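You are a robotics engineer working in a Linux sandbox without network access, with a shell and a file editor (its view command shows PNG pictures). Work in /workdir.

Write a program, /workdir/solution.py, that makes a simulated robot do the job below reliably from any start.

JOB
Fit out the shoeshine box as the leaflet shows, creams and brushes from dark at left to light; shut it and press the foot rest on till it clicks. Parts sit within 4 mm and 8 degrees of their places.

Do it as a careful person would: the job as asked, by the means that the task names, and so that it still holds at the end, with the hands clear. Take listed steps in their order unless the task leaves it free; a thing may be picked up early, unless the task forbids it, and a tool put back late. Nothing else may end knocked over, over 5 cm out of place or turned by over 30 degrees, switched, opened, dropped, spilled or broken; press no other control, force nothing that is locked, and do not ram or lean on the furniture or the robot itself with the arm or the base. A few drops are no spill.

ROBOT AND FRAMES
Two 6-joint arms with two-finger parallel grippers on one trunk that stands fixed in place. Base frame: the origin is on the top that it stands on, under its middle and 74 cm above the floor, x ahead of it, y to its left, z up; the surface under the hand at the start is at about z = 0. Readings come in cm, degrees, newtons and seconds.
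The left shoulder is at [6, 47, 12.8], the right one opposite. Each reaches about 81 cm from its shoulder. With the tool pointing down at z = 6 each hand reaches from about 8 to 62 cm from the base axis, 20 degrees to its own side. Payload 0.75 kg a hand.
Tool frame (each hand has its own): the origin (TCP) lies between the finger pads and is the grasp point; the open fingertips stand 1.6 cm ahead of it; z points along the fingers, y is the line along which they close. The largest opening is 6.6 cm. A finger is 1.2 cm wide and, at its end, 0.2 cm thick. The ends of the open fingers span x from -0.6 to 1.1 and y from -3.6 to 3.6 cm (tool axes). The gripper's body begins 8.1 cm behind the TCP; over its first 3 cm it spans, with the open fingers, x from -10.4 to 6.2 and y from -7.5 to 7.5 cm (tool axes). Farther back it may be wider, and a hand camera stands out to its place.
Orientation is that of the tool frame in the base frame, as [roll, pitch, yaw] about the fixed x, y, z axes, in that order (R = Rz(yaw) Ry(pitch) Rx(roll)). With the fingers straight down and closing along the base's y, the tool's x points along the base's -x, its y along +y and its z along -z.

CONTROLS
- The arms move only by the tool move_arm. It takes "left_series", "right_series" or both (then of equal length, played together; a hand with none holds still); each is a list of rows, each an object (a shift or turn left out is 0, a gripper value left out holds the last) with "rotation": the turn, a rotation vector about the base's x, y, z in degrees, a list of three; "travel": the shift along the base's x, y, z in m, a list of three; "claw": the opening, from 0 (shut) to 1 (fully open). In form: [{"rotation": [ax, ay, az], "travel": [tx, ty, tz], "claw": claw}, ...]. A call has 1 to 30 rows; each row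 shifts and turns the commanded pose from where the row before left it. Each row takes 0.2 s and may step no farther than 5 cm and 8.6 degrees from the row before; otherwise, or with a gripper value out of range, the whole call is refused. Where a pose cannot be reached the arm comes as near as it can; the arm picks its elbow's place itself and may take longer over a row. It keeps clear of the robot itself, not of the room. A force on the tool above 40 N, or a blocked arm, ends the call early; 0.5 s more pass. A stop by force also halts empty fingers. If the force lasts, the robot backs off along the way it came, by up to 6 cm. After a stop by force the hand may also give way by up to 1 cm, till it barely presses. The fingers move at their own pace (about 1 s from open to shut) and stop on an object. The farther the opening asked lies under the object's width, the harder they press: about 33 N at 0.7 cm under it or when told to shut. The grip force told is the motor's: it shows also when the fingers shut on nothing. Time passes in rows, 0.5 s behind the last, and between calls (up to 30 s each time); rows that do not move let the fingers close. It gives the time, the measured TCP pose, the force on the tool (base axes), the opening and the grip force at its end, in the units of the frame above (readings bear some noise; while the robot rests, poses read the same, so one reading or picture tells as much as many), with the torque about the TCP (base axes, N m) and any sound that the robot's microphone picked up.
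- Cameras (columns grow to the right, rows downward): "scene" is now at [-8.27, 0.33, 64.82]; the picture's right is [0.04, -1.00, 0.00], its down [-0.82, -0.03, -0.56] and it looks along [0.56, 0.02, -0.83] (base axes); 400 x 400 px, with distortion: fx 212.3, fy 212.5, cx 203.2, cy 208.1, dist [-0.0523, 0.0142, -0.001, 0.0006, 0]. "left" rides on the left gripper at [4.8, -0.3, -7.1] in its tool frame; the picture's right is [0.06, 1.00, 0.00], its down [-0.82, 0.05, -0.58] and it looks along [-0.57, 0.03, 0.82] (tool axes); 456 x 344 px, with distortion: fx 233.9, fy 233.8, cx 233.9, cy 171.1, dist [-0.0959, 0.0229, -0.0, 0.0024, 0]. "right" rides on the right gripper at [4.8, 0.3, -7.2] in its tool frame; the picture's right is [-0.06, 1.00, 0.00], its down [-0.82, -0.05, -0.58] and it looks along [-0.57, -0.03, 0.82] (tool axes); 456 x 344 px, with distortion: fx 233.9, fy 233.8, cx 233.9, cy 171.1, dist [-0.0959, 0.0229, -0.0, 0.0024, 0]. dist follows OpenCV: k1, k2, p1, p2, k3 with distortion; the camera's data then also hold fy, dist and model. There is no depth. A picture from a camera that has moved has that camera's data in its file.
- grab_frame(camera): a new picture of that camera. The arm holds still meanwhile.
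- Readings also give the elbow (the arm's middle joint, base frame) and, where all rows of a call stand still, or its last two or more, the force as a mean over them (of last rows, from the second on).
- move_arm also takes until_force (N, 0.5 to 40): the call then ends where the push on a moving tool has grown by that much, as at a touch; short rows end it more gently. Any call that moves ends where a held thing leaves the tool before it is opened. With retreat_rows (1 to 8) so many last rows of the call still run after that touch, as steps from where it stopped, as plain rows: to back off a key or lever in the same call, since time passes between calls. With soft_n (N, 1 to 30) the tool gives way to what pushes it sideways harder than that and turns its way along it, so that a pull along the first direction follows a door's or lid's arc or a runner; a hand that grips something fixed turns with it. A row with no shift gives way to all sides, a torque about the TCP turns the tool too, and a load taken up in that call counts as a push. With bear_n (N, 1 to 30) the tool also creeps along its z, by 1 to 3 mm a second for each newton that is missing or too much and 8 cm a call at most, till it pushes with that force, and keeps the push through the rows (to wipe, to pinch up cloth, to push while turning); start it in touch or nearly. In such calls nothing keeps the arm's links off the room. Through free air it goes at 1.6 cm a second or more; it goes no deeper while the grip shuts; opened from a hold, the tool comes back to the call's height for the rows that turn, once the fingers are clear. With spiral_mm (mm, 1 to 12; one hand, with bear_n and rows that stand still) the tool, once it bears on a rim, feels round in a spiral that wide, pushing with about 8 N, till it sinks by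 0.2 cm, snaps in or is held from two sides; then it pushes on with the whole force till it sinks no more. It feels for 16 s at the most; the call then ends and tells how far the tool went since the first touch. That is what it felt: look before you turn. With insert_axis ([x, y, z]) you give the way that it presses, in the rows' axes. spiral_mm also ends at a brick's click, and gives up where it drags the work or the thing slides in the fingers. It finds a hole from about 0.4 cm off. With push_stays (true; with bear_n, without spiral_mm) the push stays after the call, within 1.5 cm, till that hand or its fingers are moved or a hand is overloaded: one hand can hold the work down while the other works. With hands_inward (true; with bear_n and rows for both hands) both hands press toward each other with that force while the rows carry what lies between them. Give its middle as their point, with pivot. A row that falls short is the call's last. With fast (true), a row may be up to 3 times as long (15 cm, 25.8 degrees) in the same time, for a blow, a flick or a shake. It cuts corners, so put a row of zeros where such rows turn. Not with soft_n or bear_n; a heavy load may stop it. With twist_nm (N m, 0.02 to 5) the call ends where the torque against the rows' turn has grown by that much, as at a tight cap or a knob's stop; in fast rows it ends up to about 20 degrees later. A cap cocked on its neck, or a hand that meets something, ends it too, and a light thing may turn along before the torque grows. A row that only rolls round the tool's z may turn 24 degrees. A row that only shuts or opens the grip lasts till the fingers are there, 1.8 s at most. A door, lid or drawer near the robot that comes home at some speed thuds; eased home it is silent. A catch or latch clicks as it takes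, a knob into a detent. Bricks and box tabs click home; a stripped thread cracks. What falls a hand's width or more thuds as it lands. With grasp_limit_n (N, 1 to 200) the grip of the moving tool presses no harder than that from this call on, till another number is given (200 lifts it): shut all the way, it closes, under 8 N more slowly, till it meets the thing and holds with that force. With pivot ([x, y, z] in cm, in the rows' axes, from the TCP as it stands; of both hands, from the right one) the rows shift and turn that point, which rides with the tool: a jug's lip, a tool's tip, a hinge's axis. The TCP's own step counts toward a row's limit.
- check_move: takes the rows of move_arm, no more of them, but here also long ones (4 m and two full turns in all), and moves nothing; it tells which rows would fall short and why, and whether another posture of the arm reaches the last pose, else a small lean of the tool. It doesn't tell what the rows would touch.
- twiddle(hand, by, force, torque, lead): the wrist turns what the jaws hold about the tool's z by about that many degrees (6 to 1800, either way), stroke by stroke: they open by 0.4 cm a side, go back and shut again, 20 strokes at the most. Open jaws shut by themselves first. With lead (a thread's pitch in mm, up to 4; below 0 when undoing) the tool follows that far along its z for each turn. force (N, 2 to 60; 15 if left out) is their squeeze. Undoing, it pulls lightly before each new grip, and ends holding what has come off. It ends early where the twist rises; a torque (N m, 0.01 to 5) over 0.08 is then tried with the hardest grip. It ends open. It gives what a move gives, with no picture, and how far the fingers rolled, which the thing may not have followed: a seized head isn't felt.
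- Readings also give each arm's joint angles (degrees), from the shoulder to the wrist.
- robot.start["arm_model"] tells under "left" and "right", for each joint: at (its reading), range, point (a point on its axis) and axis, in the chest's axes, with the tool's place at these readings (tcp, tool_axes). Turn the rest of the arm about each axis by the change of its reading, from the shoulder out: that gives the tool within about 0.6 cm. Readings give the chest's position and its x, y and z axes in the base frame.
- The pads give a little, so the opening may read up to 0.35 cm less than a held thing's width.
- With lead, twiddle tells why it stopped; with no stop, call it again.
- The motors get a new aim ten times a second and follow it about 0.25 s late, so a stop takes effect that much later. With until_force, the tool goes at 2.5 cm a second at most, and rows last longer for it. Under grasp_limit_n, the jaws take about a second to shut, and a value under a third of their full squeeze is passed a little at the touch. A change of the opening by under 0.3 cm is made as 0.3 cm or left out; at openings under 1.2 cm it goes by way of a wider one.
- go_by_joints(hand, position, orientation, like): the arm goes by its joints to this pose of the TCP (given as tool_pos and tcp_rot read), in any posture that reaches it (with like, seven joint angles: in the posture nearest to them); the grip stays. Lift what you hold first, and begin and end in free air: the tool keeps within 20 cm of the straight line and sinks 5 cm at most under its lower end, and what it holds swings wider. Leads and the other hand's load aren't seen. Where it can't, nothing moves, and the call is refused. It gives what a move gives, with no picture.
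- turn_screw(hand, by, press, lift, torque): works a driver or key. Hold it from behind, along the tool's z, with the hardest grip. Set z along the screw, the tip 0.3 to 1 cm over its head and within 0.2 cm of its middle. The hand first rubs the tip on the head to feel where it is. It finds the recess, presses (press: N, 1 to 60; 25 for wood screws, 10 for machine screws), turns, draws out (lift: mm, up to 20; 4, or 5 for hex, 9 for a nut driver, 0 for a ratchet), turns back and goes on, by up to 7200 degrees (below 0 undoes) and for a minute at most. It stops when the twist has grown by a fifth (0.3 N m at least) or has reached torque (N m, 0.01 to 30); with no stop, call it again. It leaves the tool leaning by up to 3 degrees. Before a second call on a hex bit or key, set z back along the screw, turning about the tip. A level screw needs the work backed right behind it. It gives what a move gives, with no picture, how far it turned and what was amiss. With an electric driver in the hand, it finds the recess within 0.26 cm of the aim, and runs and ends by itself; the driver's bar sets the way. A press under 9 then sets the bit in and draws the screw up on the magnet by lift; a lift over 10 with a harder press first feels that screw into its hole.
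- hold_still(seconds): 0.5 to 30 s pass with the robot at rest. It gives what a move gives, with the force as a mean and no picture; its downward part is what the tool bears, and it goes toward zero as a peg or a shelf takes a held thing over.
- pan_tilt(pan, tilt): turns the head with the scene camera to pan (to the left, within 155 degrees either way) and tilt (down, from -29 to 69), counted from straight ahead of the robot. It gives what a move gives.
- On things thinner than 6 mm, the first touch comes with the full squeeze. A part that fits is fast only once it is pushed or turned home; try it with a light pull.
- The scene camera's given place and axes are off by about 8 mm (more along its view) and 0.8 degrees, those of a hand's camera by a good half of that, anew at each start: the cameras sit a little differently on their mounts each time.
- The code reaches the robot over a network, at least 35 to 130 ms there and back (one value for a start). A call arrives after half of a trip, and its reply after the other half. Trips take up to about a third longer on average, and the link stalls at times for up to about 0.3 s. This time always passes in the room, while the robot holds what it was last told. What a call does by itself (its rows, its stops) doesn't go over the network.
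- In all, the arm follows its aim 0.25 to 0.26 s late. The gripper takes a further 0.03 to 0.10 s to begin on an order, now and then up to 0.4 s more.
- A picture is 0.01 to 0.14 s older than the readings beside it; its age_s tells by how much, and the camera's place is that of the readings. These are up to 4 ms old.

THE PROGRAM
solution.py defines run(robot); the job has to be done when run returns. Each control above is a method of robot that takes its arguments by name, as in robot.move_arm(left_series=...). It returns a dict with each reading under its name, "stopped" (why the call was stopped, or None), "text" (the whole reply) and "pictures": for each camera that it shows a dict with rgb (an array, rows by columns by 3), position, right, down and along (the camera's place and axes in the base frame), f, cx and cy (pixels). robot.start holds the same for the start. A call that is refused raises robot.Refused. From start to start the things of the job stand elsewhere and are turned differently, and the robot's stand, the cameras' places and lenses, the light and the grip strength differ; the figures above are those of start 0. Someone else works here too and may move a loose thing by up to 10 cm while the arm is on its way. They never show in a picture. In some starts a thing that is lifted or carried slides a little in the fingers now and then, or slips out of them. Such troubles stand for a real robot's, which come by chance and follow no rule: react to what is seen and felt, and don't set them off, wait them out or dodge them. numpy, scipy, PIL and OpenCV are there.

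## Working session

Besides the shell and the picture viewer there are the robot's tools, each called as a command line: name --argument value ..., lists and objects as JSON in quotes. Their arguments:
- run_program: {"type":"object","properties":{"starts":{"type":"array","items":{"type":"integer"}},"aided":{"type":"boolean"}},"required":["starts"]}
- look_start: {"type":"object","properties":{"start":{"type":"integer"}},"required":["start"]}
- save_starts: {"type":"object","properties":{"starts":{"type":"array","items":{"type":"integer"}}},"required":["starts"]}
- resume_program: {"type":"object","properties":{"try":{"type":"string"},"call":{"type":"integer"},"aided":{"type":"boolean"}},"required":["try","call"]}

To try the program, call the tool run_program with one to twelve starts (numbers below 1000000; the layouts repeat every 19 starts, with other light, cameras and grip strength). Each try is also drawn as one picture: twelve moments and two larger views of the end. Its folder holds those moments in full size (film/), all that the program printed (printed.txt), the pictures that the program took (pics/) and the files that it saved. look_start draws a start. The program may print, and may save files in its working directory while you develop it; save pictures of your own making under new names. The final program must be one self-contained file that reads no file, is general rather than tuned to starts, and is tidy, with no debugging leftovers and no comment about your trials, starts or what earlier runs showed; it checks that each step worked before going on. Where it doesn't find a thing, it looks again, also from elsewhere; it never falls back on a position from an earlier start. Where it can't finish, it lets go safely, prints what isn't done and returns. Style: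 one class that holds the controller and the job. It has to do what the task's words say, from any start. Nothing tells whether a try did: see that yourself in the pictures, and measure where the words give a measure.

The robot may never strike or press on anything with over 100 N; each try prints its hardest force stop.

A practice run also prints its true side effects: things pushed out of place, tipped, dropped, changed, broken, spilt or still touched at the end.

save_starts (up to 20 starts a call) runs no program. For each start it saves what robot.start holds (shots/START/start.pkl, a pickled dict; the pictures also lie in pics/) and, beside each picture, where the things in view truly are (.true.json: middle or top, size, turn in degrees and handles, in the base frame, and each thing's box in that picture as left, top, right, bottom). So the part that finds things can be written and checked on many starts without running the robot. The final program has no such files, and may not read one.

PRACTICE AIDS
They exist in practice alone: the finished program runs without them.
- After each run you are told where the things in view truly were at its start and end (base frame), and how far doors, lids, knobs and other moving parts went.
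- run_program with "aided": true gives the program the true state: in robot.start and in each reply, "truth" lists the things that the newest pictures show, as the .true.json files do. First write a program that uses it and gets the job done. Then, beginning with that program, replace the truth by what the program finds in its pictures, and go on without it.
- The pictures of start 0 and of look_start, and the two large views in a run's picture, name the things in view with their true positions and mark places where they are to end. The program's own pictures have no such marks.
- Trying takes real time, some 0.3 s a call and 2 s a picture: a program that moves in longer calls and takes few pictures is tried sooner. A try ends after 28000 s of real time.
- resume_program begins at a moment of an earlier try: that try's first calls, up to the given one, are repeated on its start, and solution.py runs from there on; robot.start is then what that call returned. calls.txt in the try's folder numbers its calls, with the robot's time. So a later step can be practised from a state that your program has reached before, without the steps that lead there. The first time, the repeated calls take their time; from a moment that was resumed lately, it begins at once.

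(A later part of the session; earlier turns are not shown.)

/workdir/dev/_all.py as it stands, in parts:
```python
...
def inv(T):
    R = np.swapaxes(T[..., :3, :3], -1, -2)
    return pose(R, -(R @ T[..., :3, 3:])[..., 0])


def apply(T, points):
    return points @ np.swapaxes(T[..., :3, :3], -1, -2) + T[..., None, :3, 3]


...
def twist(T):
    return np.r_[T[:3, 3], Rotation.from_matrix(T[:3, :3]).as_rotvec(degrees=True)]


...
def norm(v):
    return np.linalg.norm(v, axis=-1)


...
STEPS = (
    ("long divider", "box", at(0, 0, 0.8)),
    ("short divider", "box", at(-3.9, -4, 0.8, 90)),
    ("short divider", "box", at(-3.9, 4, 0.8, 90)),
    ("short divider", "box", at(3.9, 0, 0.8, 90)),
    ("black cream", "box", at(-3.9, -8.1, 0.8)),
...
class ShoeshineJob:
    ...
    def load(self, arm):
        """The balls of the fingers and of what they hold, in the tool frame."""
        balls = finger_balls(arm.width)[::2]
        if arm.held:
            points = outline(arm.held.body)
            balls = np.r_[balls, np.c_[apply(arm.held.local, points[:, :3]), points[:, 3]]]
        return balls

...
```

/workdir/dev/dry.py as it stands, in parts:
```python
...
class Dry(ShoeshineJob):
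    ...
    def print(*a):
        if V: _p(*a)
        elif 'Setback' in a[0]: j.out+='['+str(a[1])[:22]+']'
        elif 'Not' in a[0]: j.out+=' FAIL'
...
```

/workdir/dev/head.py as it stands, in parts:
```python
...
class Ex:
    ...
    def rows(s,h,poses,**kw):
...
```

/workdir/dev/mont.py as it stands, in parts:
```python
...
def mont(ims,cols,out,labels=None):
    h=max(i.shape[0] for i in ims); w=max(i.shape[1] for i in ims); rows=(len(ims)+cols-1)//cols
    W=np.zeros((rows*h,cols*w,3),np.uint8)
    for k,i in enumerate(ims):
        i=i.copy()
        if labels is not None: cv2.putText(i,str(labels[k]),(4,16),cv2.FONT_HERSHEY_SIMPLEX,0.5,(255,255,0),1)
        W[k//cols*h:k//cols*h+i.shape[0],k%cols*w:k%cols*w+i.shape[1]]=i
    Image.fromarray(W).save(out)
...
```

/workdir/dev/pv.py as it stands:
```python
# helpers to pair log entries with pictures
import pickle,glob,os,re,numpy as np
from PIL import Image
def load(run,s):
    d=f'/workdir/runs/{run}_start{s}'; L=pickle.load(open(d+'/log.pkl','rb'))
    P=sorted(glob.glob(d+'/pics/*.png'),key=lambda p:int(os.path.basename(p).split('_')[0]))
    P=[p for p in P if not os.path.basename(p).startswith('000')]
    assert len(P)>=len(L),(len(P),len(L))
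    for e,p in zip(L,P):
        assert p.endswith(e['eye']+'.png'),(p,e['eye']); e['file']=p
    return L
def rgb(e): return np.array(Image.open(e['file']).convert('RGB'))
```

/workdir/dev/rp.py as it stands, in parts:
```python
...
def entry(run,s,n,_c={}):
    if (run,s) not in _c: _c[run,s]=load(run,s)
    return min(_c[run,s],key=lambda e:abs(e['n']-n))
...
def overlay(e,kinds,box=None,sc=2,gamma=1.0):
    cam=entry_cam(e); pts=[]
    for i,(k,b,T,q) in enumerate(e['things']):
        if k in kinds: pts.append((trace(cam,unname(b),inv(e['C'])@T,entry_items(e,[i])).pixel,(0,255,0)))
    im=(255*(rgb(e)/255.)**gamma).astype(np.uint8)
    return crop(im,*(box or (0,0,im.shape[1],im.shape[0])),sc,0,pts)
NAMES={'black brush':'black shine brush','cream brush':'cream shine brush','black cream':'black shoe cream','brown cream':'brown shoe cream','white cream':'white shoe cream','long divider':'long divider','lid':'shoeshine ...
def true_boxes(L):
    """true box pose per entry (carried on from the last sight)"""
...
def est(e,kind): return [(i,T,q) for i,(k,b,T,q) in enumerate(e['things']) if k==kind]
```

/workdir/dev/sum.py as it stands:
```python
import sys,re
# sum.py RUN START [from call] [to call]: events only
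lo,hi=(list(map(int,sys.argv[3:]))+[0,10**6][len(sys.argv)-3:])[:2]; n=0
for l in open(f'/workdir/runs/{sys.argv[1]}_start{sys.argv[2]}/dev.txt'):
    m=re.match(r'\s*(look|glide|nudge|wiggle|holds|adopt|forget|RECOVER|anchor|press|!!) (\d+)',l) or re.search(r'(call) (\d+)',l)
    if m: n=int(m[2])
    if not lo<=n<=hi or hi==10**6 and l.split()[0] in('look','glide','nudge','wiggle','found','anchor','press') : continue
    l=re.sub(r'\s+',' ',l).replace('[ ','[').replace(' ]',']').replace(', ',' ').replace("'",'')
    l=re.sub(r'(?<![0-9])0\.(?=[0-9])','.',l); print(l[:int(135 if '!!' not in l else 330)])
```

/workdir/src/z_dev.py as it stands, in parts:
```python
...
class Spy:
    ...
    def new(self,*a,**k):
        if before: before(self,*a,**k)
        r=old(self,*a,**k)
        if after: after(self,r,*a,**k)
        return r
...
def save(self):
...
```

```bash
cd /workdir && for s in 18 19 32 40 41 42 43 44; do echo "== $s"; grep -h "wide\|^##\|adopt.*leaflet\|forget" runs/019_start$s/dev.txt | tail -n +2 | cut -c1-130 | head -24; done
```

```text
== 18
  wide 45 right cream brush q0.54 leap 3.6 [-0.42 -1.51  0.07 -0.29 -0.02 -0.41]
  wide 45 right black brush q0.77 leap 3.5 [ 0.52  1.53  0.05 -0.09  0.02 -0.48]
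  wide 131 left leaflet q0.52 leap 0.2 [-0.09  0.41  0.01 -0.02  0.01 -0.46]
  wide 155 left lid q0.50 leap 0.0 [-0.01 -0.02 -0.01 -0.02  0.01  0.07]
  wide 292 right short divider q0.54 leap 0.0 [ 0.   -0.    0.09 -0.04 -0.08  0.27]
  wide 414 left black brush q0.62 leap 1.1 [ 0.05  0.12 -0.05 -1.03  1.09 -1.26]
 forget 509 foot rest [60.9 15.2 16.6 -1.3 -9.1 -0.1]
## Setback: the foot rest has slipped out of the fingers
  wide 604 left lid q0.70 leap 0.1 [-0.05 -0.05  0.05  0.    0.66 -0.84]
  wide 648 left dauber q0.50 leap 0.5 [-0.15  0.25  0.34  1.99  0.21  0.  ]
## The shoeshine box is fitted out.
== 19
  wide 18 left black brush q0.67 leap 8.6 [-0.5   0.25 -0.06 -0.17 -0.07 -9.52]
## Setback: the short divider does not go in
## Setback: the short divider does not go in
  wide 438 left leaflet q0.50 leap 0.8 [-0.23  0.46  0.01 -0.02  0.01 -2.06]
 adopt 576 right leaflet [19.6  5.6  0.  -0.1 -0.2 -6.6] q0.38 g2.3 sh0.69 sc61
## Setback: not where it was: leaflet
 forget 584 leaflet [19.6  5.8  0.  -0.1 -0.2 -6.3]
 adopt 586 scene leaflet [19.6  6.   0.  -0.  -0.  -6.5] q0.45 g3.7 sh1.00 sc58
  wide 803 left black brush q0.60 leap 1.4 [-0.05 -0.05 -0.16  0.88 -0.97 -1.24]
  wide 818 left dauber q0.53 leap 2.1 [ 0.33  1.19 -0.03 -0.04 -0.12  0.  ]
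  wide 850 left dauber q0.65 leap 1.7 [-0.35 -1.15  0.   -0.07  0.01  0.05]
  wide 874 left board q0.77 leap 2.4 [-0.01 -1.31  0.02 -0.07  0.03  0.3 ]
  wide 961 right board q0.62 leap 3.5 [-0.06  1.65  0.01  0.07  0.09  0.48]
  wide 1052 left board q0.79 leap 4.5 [-0.05 -1.87  0.01 -0.06  0.01  0.11]
## The shoeshine box is fitted out.
== 32
  wide 62 left long divider q0.67 leap 0.6 [-0.02  0.1   2.42  2.66 -0.14 -0.5 ]
 adopt 411 right leaflet [18.3 13.3  0.  -0.1 -0.1 -3.9] q0.37 g2.7 sh0.67 sc73
 adopt 417 right leaflet [ 18.5  16.1   0.    0.1  -0.1 174.6] q0.37 g2.0 sh0.10 sc38
## Setback: not where it was: leaflet
 adopt 422 scene leaflet [18.4 13.1  0.  -0.1 -0.1 -4.7] q0.46 g3.8 sh1.00 sc69
 forget 422 leaflet [18.4 13.1  0.  -0.1 -0.1 -4.7]
 adopt 424 scene leaflet [18.4 13.   0.   0.  -0.  -4.8] q0.45 g3.7 sh1.00 sc68
  wide 448 left leaflet q0.45 leap 1.0 [ 0.24 -0.85  0.   -0.01  0.    0.05]
## Setback: the white cream does not sit right
  wide 557 right short divider q0.52 leap 1.3 [-0.09 -0.23 -0.27 -3.49  0.96  2.89]
  wide 567 right board q0.81 leap 4.3 [ 0.07 -1.86  0.01 -0.03 -0.01 -0.08]
## Setback: not where it was: lid
  wide 661 left dauber q0.48 leap 1.9 [-0.45  1.1  -0.03  0.02 -0.01  0.01]
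  wide 672 right dauber q0.57 leap 4.2 [ 0.29 -1.31  0.17 -0.36  0.31 -0.04]
 forget 683 dauber [43.6 14.4  3.2  2.1  0.4 -0.6]
## Setback: the dauber has slipped out of the fingers
## Setback: the right arm is held back
  wide 745 left board q0.46 leap 1.2 [-0.07  0.98 -0.   -0.02  0.01  0.01]
  wide 822 left board q0.80 leap 3.9 [-0.08 -1.67  0.03 -0.08  0.    0.12]
## The shoeshine box is fitted out.
== 40
  wide 69 left lid q0.51 leap 1.0 [ 0.74  0.11 -0.05 -0.01 -0.03 -0.22]
  wide 91 right leaflet q0.52 leap 0.3 [ 0.08  0.39  0.01  0.01 -0.01 -0.96]
  wide 215 left leaflet q0.47 leap 1.6 [-0.08 -1.14  0.02 -0.03  0.02  0.05]
 adopt 260 left leaflet [20.  -4.7  0.  -0.  -0.1  6.9] q0.40 g2.4 sh0.85 sc57
## Setback: not where it was: leaflet
 forget 263 leaflet [19.7 -5.8  0.  -0.  -0.1  5.6]
 adopt 265 scene leaflet [19.6 -6.1  0.  -0.  -0.   5.5] q0.43 g3.8 sh1.00 sc52
  wide 407 left dauber q0.56 leap 1.7 [ 0.03  1.13 -0.02 -0.02 -0.02  0.  ]
  wide 421 right cream brush q0.78 leap 1.0 [-0.   -0.36 -0.01 -3.41 -0.34 -0.99]
## The shoeshine box is fitted out.
== 41
  wide 283 left lid q0.53 leap 1.7 [0.45 0.   0.06 0.14 0.25 0.45]
  wide 297 right box q0.53 leap 2.4 [ 0.65 -0.46 -0.08  0.02  0.13  2.31]
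  wide 301 left box q0.74 leap 1.7 [-0.66  0.61  0.01  0.02 -0.07 -2.41]
  wide 342 left cream brush q0.50 leap 0.7 [-0.09 -0.49 -0.01 -0.02 -0.14 -1.27]
## Setback: the brown cream does not sit right
  wide 455 left short divider q0.73 leap 7.9 [ 1.02 -0.02  0.92 -0.4  -7.59  1.3 ]
  wide 469 right lid q0.68 leap 0.3 [ 0.38  0.1  -0.01  0.    0.01 -0.55]
  wide 480 left dauber q0.57 leap 2.2 [-0.99 -0.73 -0.03  0.04  0.03  0.07]
  wide 491 left short divider q0.64 leap 3.0 [-0.22 -0.45 -1.04 -1.49  3.5   1.37]
  wide 507 right short divider q0.54 leap 1.3 [-0.09 -0.19 -0.22 -3.52  0.68  3.04]
  wide 633 right dauber q0.49 leap 1.2 [-0.12 -0.66  0.29 -7.26  0.91 -0.08]
  wide 679 right dauber q0.54 leap 0.2 [-0.08  0.31 -0.    2.14  0.63  0.14]
## Setback: the dauber does not go in
  wide 828 left board q0.78 leap 5.1 [ 0.01  1.99  0.01  0.06 -0.    0.05]
## The shoeshine box is fitted out.
== 42
  wide 228 left leaflet q0.51 leap 2.6 [ 0.92 -0.76 -0.02 -0.03 -0.09 -2.46]
  wide 308 right leaflet q0.51 leap 3.0 [ 1.08  0.93 -0.01  0.06 -0.09  1.86]
  wide 435 left white cream q0.67 leap 1.1 [ 0.18 -0.29 -0.21 -3.5  -0.59  0.  ]
  wide 435 left short divider q0.78 leap 7.5 [ 0.98 -0.01  0.88 -0.25 -7.57  0.77]
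  wide 471 right short divider q0.67 leap 4.5 [ 0.51  0.34 -0.28 -0.13 -7.55 -0.24]
## Setback: the short divider does not sit right
## Setback: no way to get the short divider to its place
## Setback: no way to get the short divider to its place
## Setback: no way to get the short divider to its place
## Setback: no way to get the short divider to its place
## Setback: no way to get the short divider to its place
## Setback: no way to get the short divider to its place
## Setback: no way to get the short divider to its place
## Setback: no way to get the short divider to its place
## Not in place: short divider, lid, foot rest, dauber, dauber, shoe horn
== 43
  wide 18 left long divider q0.54 leap 2.5 [-0.25  1.44 -0.03 -0.03 -0.02 -1.05]
  wide 137 left leaflet q0.48 leap 2.9 [ 0.87 -0.8  -0.02 -0.09 -0.16 -2.84]
  wide 293 right leaflet q0.51 leap 1.4 [ 0.76  0.65  0.    0.05 -0.04  1.21]
  wide 343 left lid q0.53 leap 0.1 [-0.34  0.03  0.    0.    0.    0.05]
  wide 375 right black cream q0.80 leap 0.4 [ 0.07  0.03 -0.59  0.32 -0.38 -0.23]
  wide 461 right black cream q0.60 leap 0.6 [ 0.02 -0.23  0.46 -2.22 -0.15  0.54]
  wide 493 right short divider q0.49 leap 1.3 [-0.1  -0.2  -0.26 -3.38  0.62  3.01]
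  wide 686 left lid q0.52 leap 0.3 [ 0.09 -0.03 -0.36 -0.71  0.27  0.59]
  wide 689 right foot rest q0.69 leap 0.7 [-0.03 -0.28  0.46 -0.84  0.02 -0.02]
  wide 690 left lid q0.66 leap 0.7 [-0.19 -0.18  0.43  0.36 -0.7   0.24]
  wide 716 left dauber q0.53 leap 0.3 [-0.01 -0.1  -0.25  0.83 -0.38 -0.02]
  wide 734 left board q0.81 leap 4.1 [-0.01 -1.78  0.01 -0.05  0.    0.01]
## The shoeshine box is fitted out.
== 44
 forget 29 short divider [62.4 -9.7  0.9  0.  -0.   1.1]
  wide 98 left board q0.50 leap 0.1 [ 0.31 -0.07  0.    0.   -0.01 -0.11]
  wide 251 left short divider q0.50 leap 2.4 [-0.3  -0.11  1.35  0.01  1.61  0.05]
  wide 282 left short divider q0.92 leap 2.2 [ 0.33  0.07 -1.01 -1.09  1.29 -0.17]
  wide 331 left brown cream q0.56 leap 0.6 [ 0.08  0.13  0.11  1.43 -2.63  0.44]
  wide 378 left white cream q0.47 leap 2.7 [-0.21  0.07  1.4  -0.67 -1.71 -0.01]
  wide 384 left white cream q0.87 leap 2.6 [ 0.3  -0.   -1.22  0.97  1.42  0.01]
## Setback: the black brush does not sit right
## Setback: no way to get the black brush to its place
## Setback: no way to get the black brush to its place
## Setback: no way to get the black brush to its place
## Setback: no way to get the black brush to its place
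## Setback: no way to get the black brush to its place
## Setback: no way to get the black brush to its place
## Setback: no way to get the black brush to its place
## Setback: no way to get the black brush to its place
## Not in place: black brush, cream brush, lid, foot rest, dauber, dauber, shoe horn
```

```bash
cd /workdir && python3 dev/sum.py 019 44 392 404 | cut -c1-200; echo; python3 dev/sum.py 019 41 285 325 | cut -c1-170 | grep -v glide; echo;  python3 dev/sum.py 019 32 440 480 | cut -c1-170 | grep -v glide
```

```text
 look 392 right box .77 | q .45 [-.09 .12 2.24 9.8 .05 -179.4] bad: [] 
 nudge 393 [-.23 .17 .7 9.64 .1 -179.31] F [6.2 4.8 -.4] 3.9 
 look 396 left box .63 | q .76 [-.37 .3 -0. .04 -.02 -178.62] bad: [] 
 look 397 right box .70 | q .79 [-.35 .34 -.01 .02 -.06 -179.02] bad: [] 
 look 401 right box .62 | q .67 [-.35 .32 -.01 -.07 .04 179.89] bad: [] 
 look 403 right box .65 | q .82 [-.49 .28 -.02 -.05 .05 179.72] bad: [] 
 sits False 1.88 [-.49 .28 -.02 -.05 .05 179.72] 
## Setback: the black brush does not sit right 
 at see_home < do_step < work 
RECOVER 403 

 look 287 right box .76 | q .76 [42.58 5.8 17.71 -89.81 -9.49 9.75] bad: [] 
 plan left 4.22 p[41.6 7.9 18.7] z[.52 -.07 -.85] cam[-.1 1. -.2] [-56. 19. 77. 26. 64. 17.] 
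 look 290 left box .61 | q .81 [42.57 5.88 17.58 -89.64 -9.27 9.62] bad: [] 
 look 292 left box .60 | q .72 [42.51 5.89 17.56 -89.56 -9.27 9.34] bad: [] 
 holds 294 left width 4.5 miss [.09 -.03 .09 .26 -.17 .07] 
 wide 297 right box q.53 leap 2.4 [.65 -.46 -.08 .02 .13 2.31] 
 look 297 right box .53 | q .72 [42.51 5.94 17.33 -89.11 -9.54 9.85] bad: [] 
 way 1.24 p[-.6 -1. 2.2] z[.49 .85 -.18] cam[.1 .2 1.] -> p[-.3 .2 5.4] z[0. -0. -1.] cam[.9 -.5 0.] at [42. -9. 14. 10. 27. -135.] 
 wide 301 left box q.74 leap 1.7 [-.66 .61 .01 .02 -.07 -2.41] 
 look 301 left box .74 | q .86 [42.56 -8.46 13.77 10.37 26.09 -135.02] bad: [] 
 plan right 1.24 p[42.9 -10.4 18.8] z[0. .37 -.93] cam[-1. -.2 -.1] [38. 23. 69. 18. 75. 23.] 
 look 304 right box .64 | q .76 [42.53 -8.52 13.71 10.27 25.56 -135.07] bad: [] 
 look 306 right box .62 | q .86 [42.58 -8.52 13.7 10.13 25.58 -134.99] bad: [] 
 holds 309 right width 4.59 miss [.01 -.02 -.03 -.08 .09 .01] 
 look 312 left box .73 | q .72 [-.91 .12 11.69 9.36 25.82 -134.24] bad: [] 
 put right [0. 0. .1 0. 0. 165.] p[43.8 -8.9 7.] z[0. -.01 -1.] cam[-.7 .7 -0.] [45. 41. 58. -0. 81. 91.] 
 look 317 left box .66 | q .75 [-.05 -.13 8.65 -.4 1.61 165.33] bad: [] 
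 look 318 right box .64 | q .83 [-.16 -.1 8.69 -.19 1.8 165.23] bad: [] 
 look 321 left box .64 | q .75 [-.06 0. 3.94 .01 .16 165.15] bad: [] 
 look 322 right box .67 | q .87 [-.13 -.04 3.93 .2 .15 165.09] bad: [] 
 look 324 left box .65 | q .76 [.09 .19 1.78 -.28 -.7 165.05] bad: [] 
 look 325 right box .56 | q .87 [-.01 .11 1.76 -.26 -.42 165.07] bad: [] 

 look 440 right box .63 | q .73 [.4 -.29 .01 .03 -.03 104.83] bad: [] 
 look 441 left box .65 | q .90 [.39 -.24 .01 .01 -.01 104.85] bad: [] 
 look 446 left box .63 | q .54 [.38 -.21 .02 .1 -.09 104.84] bad: [] 
 wide 448 left leaflet q.45 leap 1.0 [.24 -.85 0. -.01 0. .05] 
 look 448 left box .65 | q .55 [.38 -.2 .03 .2 -.25 104.85] bad: [] 
 sits False 1.44 [.38 -.2 .03 .2 -.25 104.85] 
## Setback: the white cream does not sit right 
 at see_home < do_step < work 
RECOVER 448 
 look 450 scene box .62 | None None bad: [] 
STEP 6 white cream call 450 clock 818.3 cpu 87 
 plan left 2.12 p[42.7 6.9 7.] z[.33 .09 -.94] cam[.9 .2 .3] [-54. 36. 69. 20. 69. 105.] 
 look 454 scene box .70 | None None bad: [] 
 look 455 left box .62 | q .96 [.38 -.21 .19 .17 -.31 104.78] bad: [] 
 look 457 left box .59 | q .96 [.4 -.2 .16 .16 -.4 104.82] bad: [] 
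 holds 462 left width 4.59 miss [-.07 .1 -.32 -.19 -.38 -.01] 
 look 464 left box .65 | q .89 [-.14 .4 8.31 2.79 -.18 106.09] bad: [] 
 put left [0. 0. .5 0. 0. 105.] p[42.3 7.2 7.1] z[.34 .09 -.94] cam[.9 .2 .4] [-55. 35. 71. 21. 68. 104.] 
 look 467 right box .58 | q .57 [-.07 -.14 9.35 -.27 -1.09 104.77] bad: [] 
 look 468 left box .66 | q .89 [-.17 -.07 9.3 .29 -.75 104.68] bad: [] 
 look 470 right box .57 | q .72 [-.03 .19 4.35 .13 -.58 104.74] bad: [] 
 look 471 left box .64 | q .93 [-.13 .28 4.31 .3 -.32 104.65] bad: [] 
 look 473 right box .56 | q .64 [.01 -.09 2.09 .04 .16 104.83] bad: [] 
 look 474 left box .62 | q .95 [-.12 -.01 2.01 .24 .37 104.84] bad: [] 
 nudge 475 [.01 -.1 .68 .14 .36 104.81] F [.5 -.2 .9] 4.59 
 look 478 right box .57 | q .75 [.02 -.21 .01 .05 -.03 104.81] bad: [] 
 look 479 left box .65 | q .91 [0. -.19 .02 .03 -.01 104.86] bad: [] 
 sits True .62 [0. -.19 .02 .03 -.01 104.86] 
STEP 7 black brush call 479 clock 857.0 cpu 92 
 plan left 4.90 p[63.4 39.2 4.] z[-.01 -.77 -.64] cam[-0. -.6 .8] [7. 59. 43. -49. 88. -75.] 
```

```bash
cd /workdir/dev && cat t2.py; cat > v1.py <<'E'
# v1.py "RUN START N kind[,kind]" ...  -> pics/m.png (overlay at end of look)
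from rp import *
ims=[]
for a in sys.argv[1:]:
    r,s,n,k=a.split(' ',3); e=entry(r,int(s),int(n)); ims.append(overlay(e,k.split(','),sc=1.5 if 0 else 2).resize((684,516)))
W=Image.new('RGB',(684*2,516*((len(ims)+1)//2)))
for i,im in enumerate(ims): W.paste(im,(684*(i%2),516*(i//2)))
W.save('/workdir/pics/m.png')
E
sed -i '2i from PIL import Image' v1.py; python3 v1.py "019 43 734 board" "019 42 435 short divider" "019 42 495 short divider" "019 44 402 black brush"
```

```text
exec(open('rp.py').read())
run,s=sys.argv[1],int(sys.argv[2]); kinds=sys.argv[3].split(','); sc=int(sys.argv[4]); ns=[int(a) for a in sys.argv[5:]]
ims=[]; W=680//sc; H=min(344,W*3//4)
for n in ns:
    e=entry(run,s,n); cam=entry_cam(e); P=[project(cam,apply(inv(e['C'])@T,SHAPES[kinds[0]].centre))[0] for i,T,q in est(e,kinds[0]) if e['last']!=kinds[0] or True]
    c=min(P,key=lambda p:norm(p-(228,120))) if P else np.array((228,170)); w,h=cam.size
    x,y=np.clip(c-(W//2,H//2),0,(max(w-W,0),max(h-H,0))).astype(int)
    ims.append(overlay(e,kinds,(x,y,min(x+W,w),min(y+H,h)),sc=sc))
mont(ims,2,'../pics/m.png',ns)Traceback (most recent call last):
  File "/workdir/dev/v1.py", line 8, in <module>
    for i,im in enumerate(ims): W.paste(im,(684*(i%2),516*(i//2)))
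                                ~~~~~~~^^^^^^^^^^^^^^^^^^^^^^^^^^^
    raise ValueError(msg)
ValueError: cannot determine region size; use 4-item box
```

```bash
cd /workdir/dev && cat zoom.py mont.py; cat > v1.py <<'E'
# v1.py "RUN START N kind[,kind]" ...  -> pics/m.png (overlay at end of look)
from rp import *
ims=[]
for a in sys.argv[1:]:
    r,s,n,k=a.split(' ',3); e=entry(r,int(s),int(n)); ims.append(cv2.resize(np.asarray(overlay(e,k.split(','),sc=2)),(684,516),interpolation=cv2.INTER_AREA))
mont(ims,2,'../pics/m.png',sys.argv[1:])
E
python3 v1.py "019 43 734 board" "019 42 435 short divider" "019 42 495 short divider" "019 44 403 black brush"; python3 - <<'E'
from rp import *
for s,ns,name in((44,(389,392,396,397,401,403),'black shine'),(32,(436,437,440,441,448,479),'white shoe')):
    L=load('019',s); B=true_boxes(L)
    for e,b in zip(L,B):
        if e['n'] in ns: print(s,e['n'],[(np.array(t['centre'])-b[:3,3],t['yaw']) for t in e['truth'] if name in t['name']],twist(b))
E
```

```text
import sys,pickle,numpy as np,cv2
from PIL import Image
from mont import bright,mont
def crop(rgb,x0,y0,x1,y1,sc,grid=20,pts=None):
    im=cv2.resize(bright(rgb)[y0:y1,x0:x1],None,fx=sc,fy=sc,interpolation=cv2.INTER_CUBIC)
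    if grid:
        for x in range((x0+grid-1)//grid*grid,x1,grid):
            X=int((x-x0+.5)*sc); cv2.line(im,(X,0),(X,8),(0,255,0)); cv2.putText(im,str(x),(X-10,20),0,0.35,(0,255,0))
        for y in range((y0+grid-1)//grid*grid,y1,grid):
            Y=int((y-y0+.5)*sc); cv2.line(im,(0,Y),(8,Y),(0,255,0)); cv2.putText(im,str(y),(10,Y+4),0,0.35,(0,255,0))
    for uv,col in pts or []:
        for u,v in uv: cv2.circle(im,(int(((u-x0+.5)*sc-.5)*16),int(((v-y0+.5)*sc-.5)*16)),14,col,-1,cv2.LINE_AA,4)
    return im
import sys,pickle,numpy as np,cv2
from PIL import Image
def mont(ims,cols,out,labels=None):
    h=max(i.shape[0] for i in ims); w=max(i.shape[1] for i in ims); rows=(len(ims)+cols-1)//cols
    W=np.zeros((rows*h,cols*w,3),np.uint8)
    for k,i in enumerate(ims):
        i=i.copy()
        if labels is not None: cv2.putText(i,str(labels[k]),(4,16),cv2.FONT_HERSHEY_SIMPLEX,0.5,(255,255,0),1)
        W[k//cols*h:k//cols*h+i.shape[0],k%cols*w:k%cols*w+i.shape[1]]=i
    Image.fromarray(W).save(out)
def bright(im,g=0.7): return (255*np.clip(im/np.percentile(im,99),0,1)**g).astype(np.uint8)
if __name__=='__main__':
    L=pickle.load(open(sys.argv[1],'rb')); sc=float(sys.argv[2]); cols=int(sys.argv[3]); idx=[int(a) for a in sys.argv[4:]]
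    mont([cv2.resize(bright(L[i][2]['pictures'][L[i][1]]['rgb']),None,fx=sc,fy=sc,interpolation=cv2.INTER_CUBIC) for i in idx],cols,'/workdir/pics/m.png',idx)
44 389 [(array([ 3.8, -6. ,  6.7]), 90.0)] [47.  -0.5  0.9  0.   0.   0. ]
44 392 [(array([ 3.5, -5.7,  4.8]), 90.0)] [47.  -0.5  0.9  0.   0.   0. ]
44 396 [(array([ 3.5, -5.8,  2.5]), 90.0)] [47.  -0.5  0.9  0.   0.   0. ]
44 397 [(array([ 3.5, -5.8,  2.5]), 90.0)] [47.  -0.5  0.9  0.   0.   0. ]
44 401 [(array([ 3.5, -5.8,  2.5]), 90.0)] [47.  -0.5  0.9  0.   0.   0. ]
44 403 [(array([ 3.5, -5.8,  2.5]), 90.0)] [47.  -0.5  0.9  0.   0.   0. ]
32 440 [(array([-3.5,  7.9,  3.4]), -6.0)] [47.  -0.5  0.9  0.   0.   0. ]
32 441 [(array([-3.5,  7.9,  3.4]), -6.0)] [47.  -0.5  0.9  0.   0.   0. ]
32 448 [(array([-3.5,  7.9,  3.4]), -6.0)] [47.  -0.5  0.9  0.   0.   0. ]
32 479 [(array([-3.9,  7.9,  3.4]), -8.0)] [47.  -0.5  0.9  0.   0.   0. ]
```

View /workdir/pics/m.png

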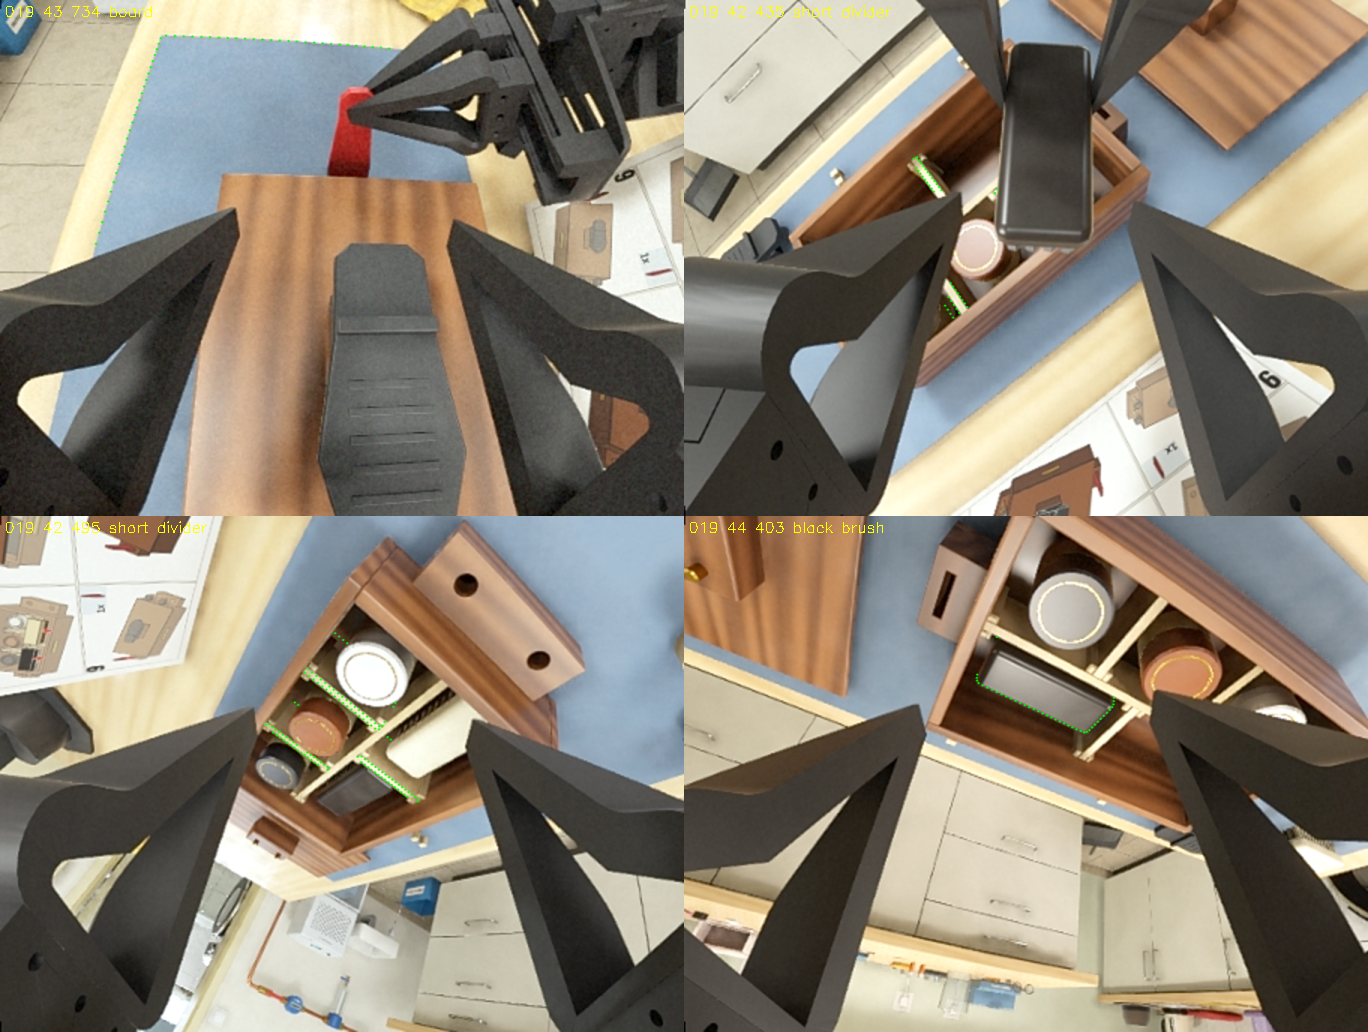

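```bash
cd /workdir/dev && cat > s5.py <<'E'
# landing stats of jars/brushes: s5.py RUN
from rp import *
import re
for run in sys.argv[1:]:
  R=collections=None; rows={}
  for d in sorted(glob.glob(f'/workdir/runs/{run}_start*')):
    s=int(d.split('start')[1]); L=load(run,s); B=true_boxes(L); last=None; step=None; put=None
    for l in open(d+'/dev.txt'):
        if l.startswith('STEP'): step=int(l.split()[1])
        if l.startswith(' put'): put=l.split()[1][0]; pre=None; got=False
        m=re.match(r'\s+(nudge|glide|wiggle) (\d+) \[(.*?)\]',l)
        if m: pre=(int(m[2]),np.array(m[3].split(),float))
        m=re.match(r'  sits (\w+) (\S+) \[(.*?)\]',l)
        if m and put and step in range(4,9) and pre:
            k=STEPS[step][0]
            for e,b in zip(L,B):
                t=[t for t in e['truth'] or [] if t['name']==NAMES[k]]
                if e['n']>pre[0] and t:
                    err=apply(inv(b@STEPS[step][2]),np.array(t[0]['centre']))[0][:2]
                    rows.setdefault(step,[]).append('%d%s pre(%5.2f %5.2f %4.2f) true(%5.2f %5.2f) est(%5.2f %5.2f) %s'%(s,put,*pre[1][:3],*err,*np.array(m[3].split(),float)[:2],'<<' if norm(err)>.33 else '')); break
            put=None
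  for st in sorted(rows):
    print(STEPS[st][0]); r=rows[st]
    for i in range(0,len(r),2): print('  ',' | '.join(r[i:i+2]))
E
python3 s5.py 019
```

```text
black cream
   18r pre( 0.17  0.11 0.67) true( 0.10  0.00) est( 0.11  0.03)  | 19r pre( 0.01 -0.06 0.59) true( 0.10 -0.10) est(-0.07 -0.11) 
   32r pre( 0.02  0.11 0.61) true( 0.00  0.20) est(-0.01  0.16)  | 40r pre(-0.07 -0.04 0.65) true( 0.00  0.10) est(-0.00  0.10) 
   41r pre(-0.01  0.08 0.09) true( 0.00  0.10) est(-0.04  0.06)  | 42r pre( 0.07 -0.05 0.25) true( 0.20  0.00) est( 0.08 -0.00) 
   43r pre( 0.00  0.01 0.09) true( 0.00  0.00) est(-0.04 -0.03)  | 44r pre(-0.01 -0.07 0.16) true( 0.00  0.00) est( 0.02 -0.06) 
brown cream
   18l pre( 0.07  0.05 0.30) true( 0.10  0.00) est( 0.15  0.05)  | 19l pre( 0.05  0.08 0.08) true( 0.20  0.10) est( 0.11  0.08) 
   32l pre(-0.02  0.08 0.51) true( 0.00  0.10) est(-0.04  0.08)  | 40l pre( 0.04  0.02 0.16) true( 0.10  0.00) est( 0.06  0.03) 
   41l pre( 0.17  0.30 0.50) true( 0.30  0.40) est( 0.26  0.44) << | 41r pre( 0.02  0.03 0.08) true( 0.00  0.10) est(-0.02  0.09) 
   42l pre( 0.23 -0.05 0.63) true( 0.20  0.00) est( 0.16  0.04)  | 43l pre( 0.07 -0.05 0.07) true( 0.00  0.00) est( 0.07 -0.05) 
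   44l pre( 0.03 -0.06 0.25) true( 0.00 -0.10) est( 0.05 -0.08) 
white cream
   18l pre(-0.09 -0.07 0.36) true(-0.10 -0.10) est(-0.10 -0.13)  | 19l pre( 0.03  0.06 0.04) true( 0.10 -0.10) est( 0.17 -0.01) 
   32l pre( 0.24 -0.16 0.70) true( 0.40 -0.20) est( 0.38 -0.20) << | 32l pre( 0.01 -0.10 0.68) true( 0.00 -0.20) est( 0.00 -0.19) 
   40l pre( 0.05  0.02 0.13) true( 0.10 -0.10) est( 0.14 -0.08)  | 41l pre(-0.04 -0.04 0.61) true( 0.00 -0.20) est( 0.04 -0.20) 
   42l pre( 0.01 -0.11 0.19) true( 0.00 -0.10) est( 0.03 -0.05)  | 43l pre(-0.04  0.02 0.12) true(-0.10 -0.10) est(-0.10 -0.07) 
   44l pre(-0.06  0.16 0.27) true(-0.10  0.00) est(-0.10  0.03) 
black brush
   18r pre( 0.07 -0.03 1.30) true(-0.10  0.05) est(-0.06  0.08)  | 19r pre( 0.07 -0.02 1.19) true(-0.10  0.05) est(-0.15  0.07) 
   32r pre( 0.10  0.00 1.19) true(-0.10 -0.05) est(-0.03  0.01)  | 40r pre( 0.13 -0.11 0.55) true( 0.00 -0.05) est( 0.03 -0.01) 
   41r pre( 0.14  0.00 1.08) true(-0.10  0.25) est(-0.08  0.24)  | 42r pre(-0.10 -0.03 0.92) true(-0.20  0.05) est(-0.23 -0.00) 
   43r pre( 0.05  0.06 0.76) true(-0.10  0.25) est(-0.23  0.28)  | 44r pre(-0.23  0.17 0.70) true(-0.40  0.35) est(-0.49  0.28) <<
cream brush
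   18l pre(-0.17  0.09 0.85) true(-0.20  0.05) est(-0.19  0.10)  | 19l pre( 0.05  0.05 0.79) true( 0.00  0.15) est(-0.01  0.17) 
   32l pre(-0.04 -0.05 0.80) true(-0.20 -0.05) est(-0.18 -0.04)  | 40l pre(-0.03  0.02 0.85) true( 0.00 -0.15) est(-0.01 -0.11) 
   41l pre( 0.05 -0.03 1.04) true( 0.00  0.05) est(-0.01  0.05)  | 42l pre( 0.09  0.12 0.44) true( 0.00  0.05) est(-0.03  0.08) 
   43l pre( 0.19 -0.05 1.24) true( 0.00 -0.15) est(-0.00 -0.10) 
```

```bash
cd /workdir && python3 dev/sum.py 019 32 664 700 | cut -c1-170; grep -n "Setback" runs/019_start19/dev.txt runs/019_start41/dev.txt runs/019_start32/dev.txt| cut -c1-100; grep -B8 -A3 "not where it was: lid" runs/019_start32/dev.txt | cut -c1-150
```

```text
 holds 665 left width 2.18 miss [.1 -.04 .03 .18 -.12 .11] 
 look 667 left box .72 | q .52 [56.2 21.83 3.69 1.03 .64 -20.15] bad: [] 
 put left [0. 0. .1 0. 0. 0.] p[43.5 14.6 9.3] z[.2 -.75 -.63] cam[-.2 .6 -.8] [-27. 16. 111. -72. 37. 102.] 
 wide 672 right dauber q.57 leap 4.2 [.29 -1.31 .17 -.36 .31 -.04] 
 look 672 right box .75 | q .57 [.12 -1.37 9.47 -.84 .18 .44] bad: [] 
 look 673 left box .80 | q .45 [.26 -1.35 9.13 -1.67 -1.9 .78] bad: [] 
 glide 674 [-.04 -.06 8.52 .14 -.14 -.52] F [-3.2 1.7 -.7] 2.15 
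 glide 675 [.14 -.02 4.14 .19 -.15 -.15] F [.2 -.7 1.3] 2.15 
 look 676 right box .78 | q .40 [.12 -.04 4.15 .46 -.08 -.14] bad: [] 
 look 677 left box .74 | q .51 [.1 -.16 4.18 .17 -.3 .1] bad: [] 
 glide 678 [.05 -.12 3.48 .16 .15 .29] F [.6 .0 2.3] 2.15 
 nudge 679 [-.04 .03 3.18 .18 .15 .18] F [1.0 -1.1 2.4] 2.15 
 wiggle 680 [.1 -.05 2.47 -.24 -.28 -.23] F [.6 .3 1.0] 2.15 
 look 681 right box .71 | q .46 [.02 .28 2.39 2.38 .31 -.26] bad: [] 
 look 682 left box .74 | q .72 [-.06 .17 2.46 1.86 .28 -.3] bad: [] 
 !! 683 move_arm stopped in row 3 (left hand): the held thing left the tool; the commanded pose is now the measured one stopped in row 3 (left hand): the held thing left 
 forget 683 dauber [43.6 14.4 3.2 2.1 .4 -.6] 
## Setback: the dauber has slipped out of the fingers 
 at take_in < send < wiggle < feel_in < work_in < deliver < do_step < work 
RECOVER 683 
 anchor 685 left [.1 -1.19 .08 -.21 -.37 .14] [.1 -1.42 2.11 .5 -.63 .41] [-1.0 -4.4 .0 71.2 31.0 86.8 -58.4] 
 anchor 688 right [-.32 -1.41 .03 .05 -.48 .21] [-1.64 -3. 3. 2.02 -3. .43] [.2 -4.3 .0 68.1 -28.2 85.5 -59.8] 
 look 689 scene box .67 | None None bad: [] 
 look 692 left box .70 | None None bad: [] 
 adopt 692 left dauber [41.4 32.8 1.5 -84. -27. -56.1] q.57 g2.6 sh.60 sc30 
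 look 694 left box .79 | q .55 [41.56 32.65 1.25 -82.46 -26.85 -56.22] bad: [] 
STEP 11 dauber call 694 clock 1215.7 cpu 121 
 plan left .22 p[55.9 26. 8.5] z[.36 .35 -.87] cam[.6 .6 .5] [-33. 35. 70. 31. 70. 93.] 
 look 698 scene box .68 | None None bad: [] 
 look 699 left box .75 | q .48 [56.6 26.62 .87 -.06 .01 28.86] bad: [] 
runs/019_start19/dev.txt:287:## Setback: the short divider does not go in
runs/019_start19/dev.txt:397:## Setback: the short divider does not go in
runs/019_start19/dev.txt:532:## Setback: not where it was: leaflet
runs/019_start41/dev.txt:279:## Setback: the brown cream does not sit right
runs/019_start41/dev.txt:577:## Setback: the dauber does not go in
runs/019_start32/dev.txt:310:## Setback: not where it was: leaflet
runs/019_start32/dev.txt:337:## Setback: the white cream does not sit right
runs/019_start32/dev.txt:420:## Setback: not where it was: lid
runs/019_start32/dev.txt:517:## Setback: the dauber has slipped out of the fingers
runs/019_start32/dev.txt:534:## Setback: the right arm is held back
  look 557 right box 0.60 | None None bad: []
  look 561 left box 0.68 | None None bad: []
STEP 9 lid call 561 clock 1002.6 cpu 106
 plan right 0.00 p[ 49.  -30.3   4.5] z[ 0.5  -0.   -0.87] cam[ 0.9 -0.   0.5] [  27.   15.  113.  -29.   28. -129.]
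 adopt 566 scene lid [ 45.4 -26.1   0.9  -0.1   0.   89.8] q0.66 g2.7 sh0.84 sc57
  look 566 scene box 0.64 | None None bad: ['lid']
  wide 567 right board q0.81 leap 4.3 [ 0.07 -1.86  0.01 -0.03 -0.01 -0.08]
  look 567 right box 0.69 | q 0.65 [ 45.58 -26.26   0.87  -0.02   0.11  89.32] bad: []
## Setback: not where it was: lid
   at check_scene < take_hold < pick_up < do_step < work
RECOVER 567
  look 570 scene box 0.65 | None None bad: []
```

```bash
cd /workdir && for s in 18 19 32 40 41 42 43 44; do echo "$s: $(awk '/^STEP/{printf " | %s:",$2} /^  felt/{printf "%s",substr($2,1,1)} /^    wiggle/{printf "."} /^ way/{printf "h"} /press/{p++}' runs/019_start$s/dev.txt)"; done
```

```text
18:  | 0:h......T | 1:hhh.....T | 2:.......T | 3:h...T | 4:hhh | 5: | 6: | 7:h | 8: | 9:..T | 10: | 10:...T | 11:....T | 12:....T | 13:h......T
19:  | 0:h.....T | 1:hhh......T | 2:....T | 3:h......F......F......F......F | 3:......F......F......F.......F | 3:.......F.......F.......F......Fhhh | 3:h....T | 4:hhh | 5: | 6: | 7:h | 8: | 9:..T | 10:...T | 11:...T | 12:...T | 13:h......T
32:  | 0:.....T | 1:hhh........T | 2:.....T | 3:h....T | 4:hhh | 5: | 6:hh | 6: | 6: | 7:h | 8: | 9: | 9:..T | 10:...T | 11:. | 11: | 11:...T | 12:...T | 13:h....T
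40:  | 0:h.....T | 1:....T | 2:.......T | 3:....T | 4:hhh | 5: | 5: | 6: | 7:hhh | 8: | 9:...T | 10:..T | 11:...T | 12:...T | 13:h....T
41:  | 0:h.....T | 1:hhh......T | 2:.....T | 3:h...T | 4:hhh | 5: | 5: | 6: | 7:h | 8: | 9:....T | 10:.....T | 11:......F......F......F......F | 11:...T | 12:...T | 13:h......T
42:  | 0:h....T | 1:hhh......T | 2:....T | 3:hhh.....T | 4:hhh | 5: | 6: | 7:h | 8: | 2: | 2: | 2: | 2: | 2: | 2: | 2: | 2: | 2:
43:  | 0:h.......F......T | 1:hhh......T | 2:.......T | 3:h.....T | 4:hhh | 5: | 6: | 7:h | 8: | 9:.....T | 10:....T | 11:......F...T | 12:.....T | 13:h......T
44:  | 0:h.....T | 1:h.....T | 2:.......T | 3:....T | 4:hhh | 5: | 6: | 7:h | 7: | 7: | 7: | 7: | 7: | 7: | 7: | 7:
```

```bash
cd /workdir && python3 dev/sum.py 019 19 236 275 | cut -c1-150 | head -50; python3 dev/sum.py 019 41 670 712 | cut -c1-150 | head -36
```

```text
 wiggle 236 [-0. -.04 4.05 -.09 -.42 179.61] F [-1.0 2.5 2.6] .47 
 look 237 left box .63 | q .67 [-.06 -.01 4.05 .77 -.94 179.22] bad: [] 
 look 238 right box .55 | q .67 [-.03 -.04 4.02 .4 -.7 179.27] bad: [] 
 wiggle 239 [-.03 -.05 3.86 -.57 .17 -179.96] F [-3.0 -4.4 2.1] .47 
 look 240 left box .63 | q .69 [-.07 -.02 3.86 1.35 -.49 179.77] bad: [] 
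 look 241 right box .52 | q .66 [-.07 -.04 3.83 1.2 -.21 179.72] bad: [] 
 wiggle 242 [-.01 -.04 3.85 .94 -.48 179.71] F [-2.7 -2.7 3.1] .5 
 look 243 left box .63 | q .69 [-.05 -.03 3.87 1.67 -.57 179.44] bad: [] 
 look 244 right box .51 | q .69 [-.06 -.02 3.83 1.4 -.3 179.38] bad: [] 
 wiggle 245 [-0. -.03 3.84 1.56 -.14 179.84] F [-3.1 -.9 4.3] .5 
 look 246 left box .63 | q .69 [-.05 -.02 3.85 2.27 -.21 179.58] bad: [] 
 look 247 right box .56 | q .76 [-.05 -.02 3.82 2.01 .11 179.52] bad: [] 
 wiggle 248 [-.08 -.04 3.84 2.47 .09 179.86] F [-3.1 -1.9 3.8] .5 
 look 249 left box .64 | q .71 [-.11 -.03 3.85 3.1 -.08 179.7] bad: [] 
 look 250 right box .54 | q .75 [-.09 -.02 3.83 2.81 .2 179.79] bad: [] 
 wiggle 251 [-.11 -.02 3.84 -2.71 -.08 -179.95] F [-6.9 -6.4 2.2] .5 
 look 252 left box .63 | q .71 [-.12 -.02 3.84 3.23 .06 179.87] bad: [] 
 look 253 right box .57 | q .81 [-.1 -.01 3.83 2.74 .32 179.88] bad: [] 
 felt False h 3.85 box [47.04 -.48 -.11] 
 glide 254 [-.11 -.04 5.28 .3 -.19 179.91] F [4.1 5.3 -1.3] .47 
 look 255 left box .63 | q .60 [-.12 -.02 5.28 .46 -.83 179.9] bad: [] 
 look 256 right box .64 | q .78 [-.11 .01 5.41 .34 .57 -179.92] bad: [] 
 glide 257 [-.07 -.03 5.39 -.45 -.23 179.86] F [-.7 -.3 .3] .47 
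 nudge 258 [0. -.01 5.16 -.6 .39 179.91] F [-.3 .7 1.7] .47 
 wiggle 259 [-.06 .02 3.94 -.92 .06 179.68] F [1.5 2.0 -1.1] .47 
 look 260 left box .64 | q .78 [-.08 .03 3.96 -.59 .3 179.56] bad: [] 
 look 261 right box .52 | q .77 [-.05 .05 3.97 -1.03 .66 179.81] bad: [] 
 wiggle 262 [-.06 0. 3.8 -1.17 1.35 179.7] F [-3.5 -2.1 4.5] .5 
 look 263 left box .64 | q .74 [-.1 -.01 3.82 -.72 1.57 179.52] bad: [] 
 look 264 right box .54 | q .81 [-.07 0. 3.82 -1.42 1.89 179.48] bad: [] 
 wiggle 265 [-.07 -.03 3.78 1.17 -2.29 -179.75] F [-5.3 -5.4 5.3] .5 
 look 266 left box .64 | q .77 [-.12 -.02 3.79 .72 -1.97 -179.97] bad: [] 
 look 267 right box .52 | q .82 [-.12 .01 3.79 1.22 -2.21 -179.98] bad: [] 
 wiggle 268 [-.1 -.01 3.75 -1.05 2.24 179.96] F [-6.3 -7.2 4.7] .5 
 look 269 left box .64 | q .78 [-.14 -.01 3.76 -.64 2.24 179.78] bad: [] 
 look 270 right box .51 | q .80 [-.14 .01 3.76 -1.11 2.48 179.78] bad: [] 
 wiggle 271 [-.12 -.01 3.73 -1.15 2.18 179.38] F [-3.9 -6.6 1.8] .5 
 look 272 left box .63 | q .78 [-.16 -0. 3.74 -.78 2.11 179.19] bad: [] 
 look 273 right box .52 | q .78 [-.16 .01 3.73 -1.25 2.42 179.22] bad: [] 
 wiggle 274 [-.13 -.02 3.71 -1.2 2.28 179.97] F [-5.6 -6.7 4.8] .5 
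 look 275 left box .63 | q .79 [-.17 -.01 3.72 -.85 2.59 179.7] bad: [] 
 look 670 right box .63 | q .47 [.22 -.1 2.53 -.34 2.22 164.95] bad: [] 
 look 671 left box .73 | q .52 [.17 .05 2.54 -.07 1.8 165.04] bad: [] 
 wiggle 672 [.21 -.08 2.53 -.42 1.91 165.04] F [.3 .7 8.4] 2.34 
 look 673 right box .63 | q .44 [.24 -.09 2.53 -.6 2.06 164.96] bad: [] 
 look 674 left box .72 | q .54 [.18 .06 2.55 -.18 1.74 164.97] bad: [] 
 wiggle 675 [.18 -.11 2.49 -.78 1.85 164.94] F [1.0 .9 6.8] 2.34 
 look 676 right box .68 | q .42 [.28 .12 2.52 -1.13 -.64 164.81] bad: [] 
 look 677 left box .72 | q .47 [.2 .26 2.56 -.8 -.45 164.88] bad: [] 
 felt False h 2.58 box [47.68 -.85 -.89] 
 glide 678 [-.13 .07 3.76 .28 -.21 164.91] F [1.6 -.4 -2.9] 2.34 
 wide 679 right dauber q.54 leap .2 [-.08 .31 -0. 2.14 .63 .14] 
 look 679 right box .68 | q .54 [-.1 -.23 3.76 -.2 2.97 164.92] bad: [] 
 look 680 left box .73 | q .58 [-.31 -.33 3.8 .98 6.41 164.61] bad: [] 
 glide 681 [-.05 -0. 3.71 -.21 .03 165.15] F [-4.9 3.8 -1.3] 2.34 
 nudge 682 [.11 -.13 3.6 -.77 .27 165.3] F [-1.2 1.0 .2] 2.34 
 wiggle 683 [-.15 -.11 2.56 -.45 .36 164.97] F [-.7 1.9 -1.0] 2.34 
 look 684 right box .63 | q .41 [-.2 .02 2.53 .4 -.93 164.94] bad: [] 
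 look 685 left box .72 | q .53 [-.25 .17 2.54 .42 -.7 164.93] bad: [] 
 wiggle 686 [.08 -.25 2.52 -1.03 .47 165.01] F [-1.4 1.7 8.0] 2.34 
 look 687 right box .65 | q .40 [.1 -.12 2.52 -1.1 -1.09 164.94] bad: [] 
 look 688 left box .70 | q .63 [.04 .08 2.55 -.71 -1.69 164.96] bad: [] 
 wiggle 689 [.11 -.14 2.55 -1.04 -1.69 165.2] F [-1.0 1.3 6.4] 2.34 
 look 690 right box .67 | q .48 [.16 -.13 2.55 -1.23 -1.97 165.03] bad: [] 
 look 691 left box .71 | q .59 [.09 .08 2.57 -.85 -2.62 164.99] bad: [] 
 wiggle 692 [.16 -.14 2.57 -1.62 -2.3 165.17] F [-1.1 1.8 4.9] 2.34 
 look 693 right box .68 | q .49 [.18 -.14 2.57 -1.51 -2.11 164.98] bad: [] 
 look 694 left box .71 | q .62 [.09 .07 2.57 -1.08 -2.64 165.03] bad: [] 
 wiggle 695 [.12 -.11 2.57 -1.35 -2.52 165.06] F [-1.7 1.9 5.2] 2.34 
 look 696 right box .68 | q .50 [.13 -.17 2.56 -1.34 -1.92 164.95] bad: [] 
 look 697 left box .70 | q .60 [.07 .06 2.57 -1.11 -2.74 164.97] bad: [] 
 wiggle 698 [.08 -.13 2.53 -1.6 -2.61 164.82] F [.4 1.1 6.8] 2.34 
 look 699 right box .68 | q .45 [.14 -.08 2.56 -1.84 -3.12 164.65] bad: [] 
 look 700 left box .69 | q .66 [.04 .1 2.57 -1.45 -3.32 164.79] bad: [] 
 felt False h 2.64 box [47.68 -.84 -.86] 
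 glide 701 [.06 -.03 3.63 .47 -.32 164.94] F [-.2 .3 -1.2] 2.34 
 look 702 right box .73 | q .40 [.02 -.15 3.62 .92 1.34 164.69] bad: [] 
```

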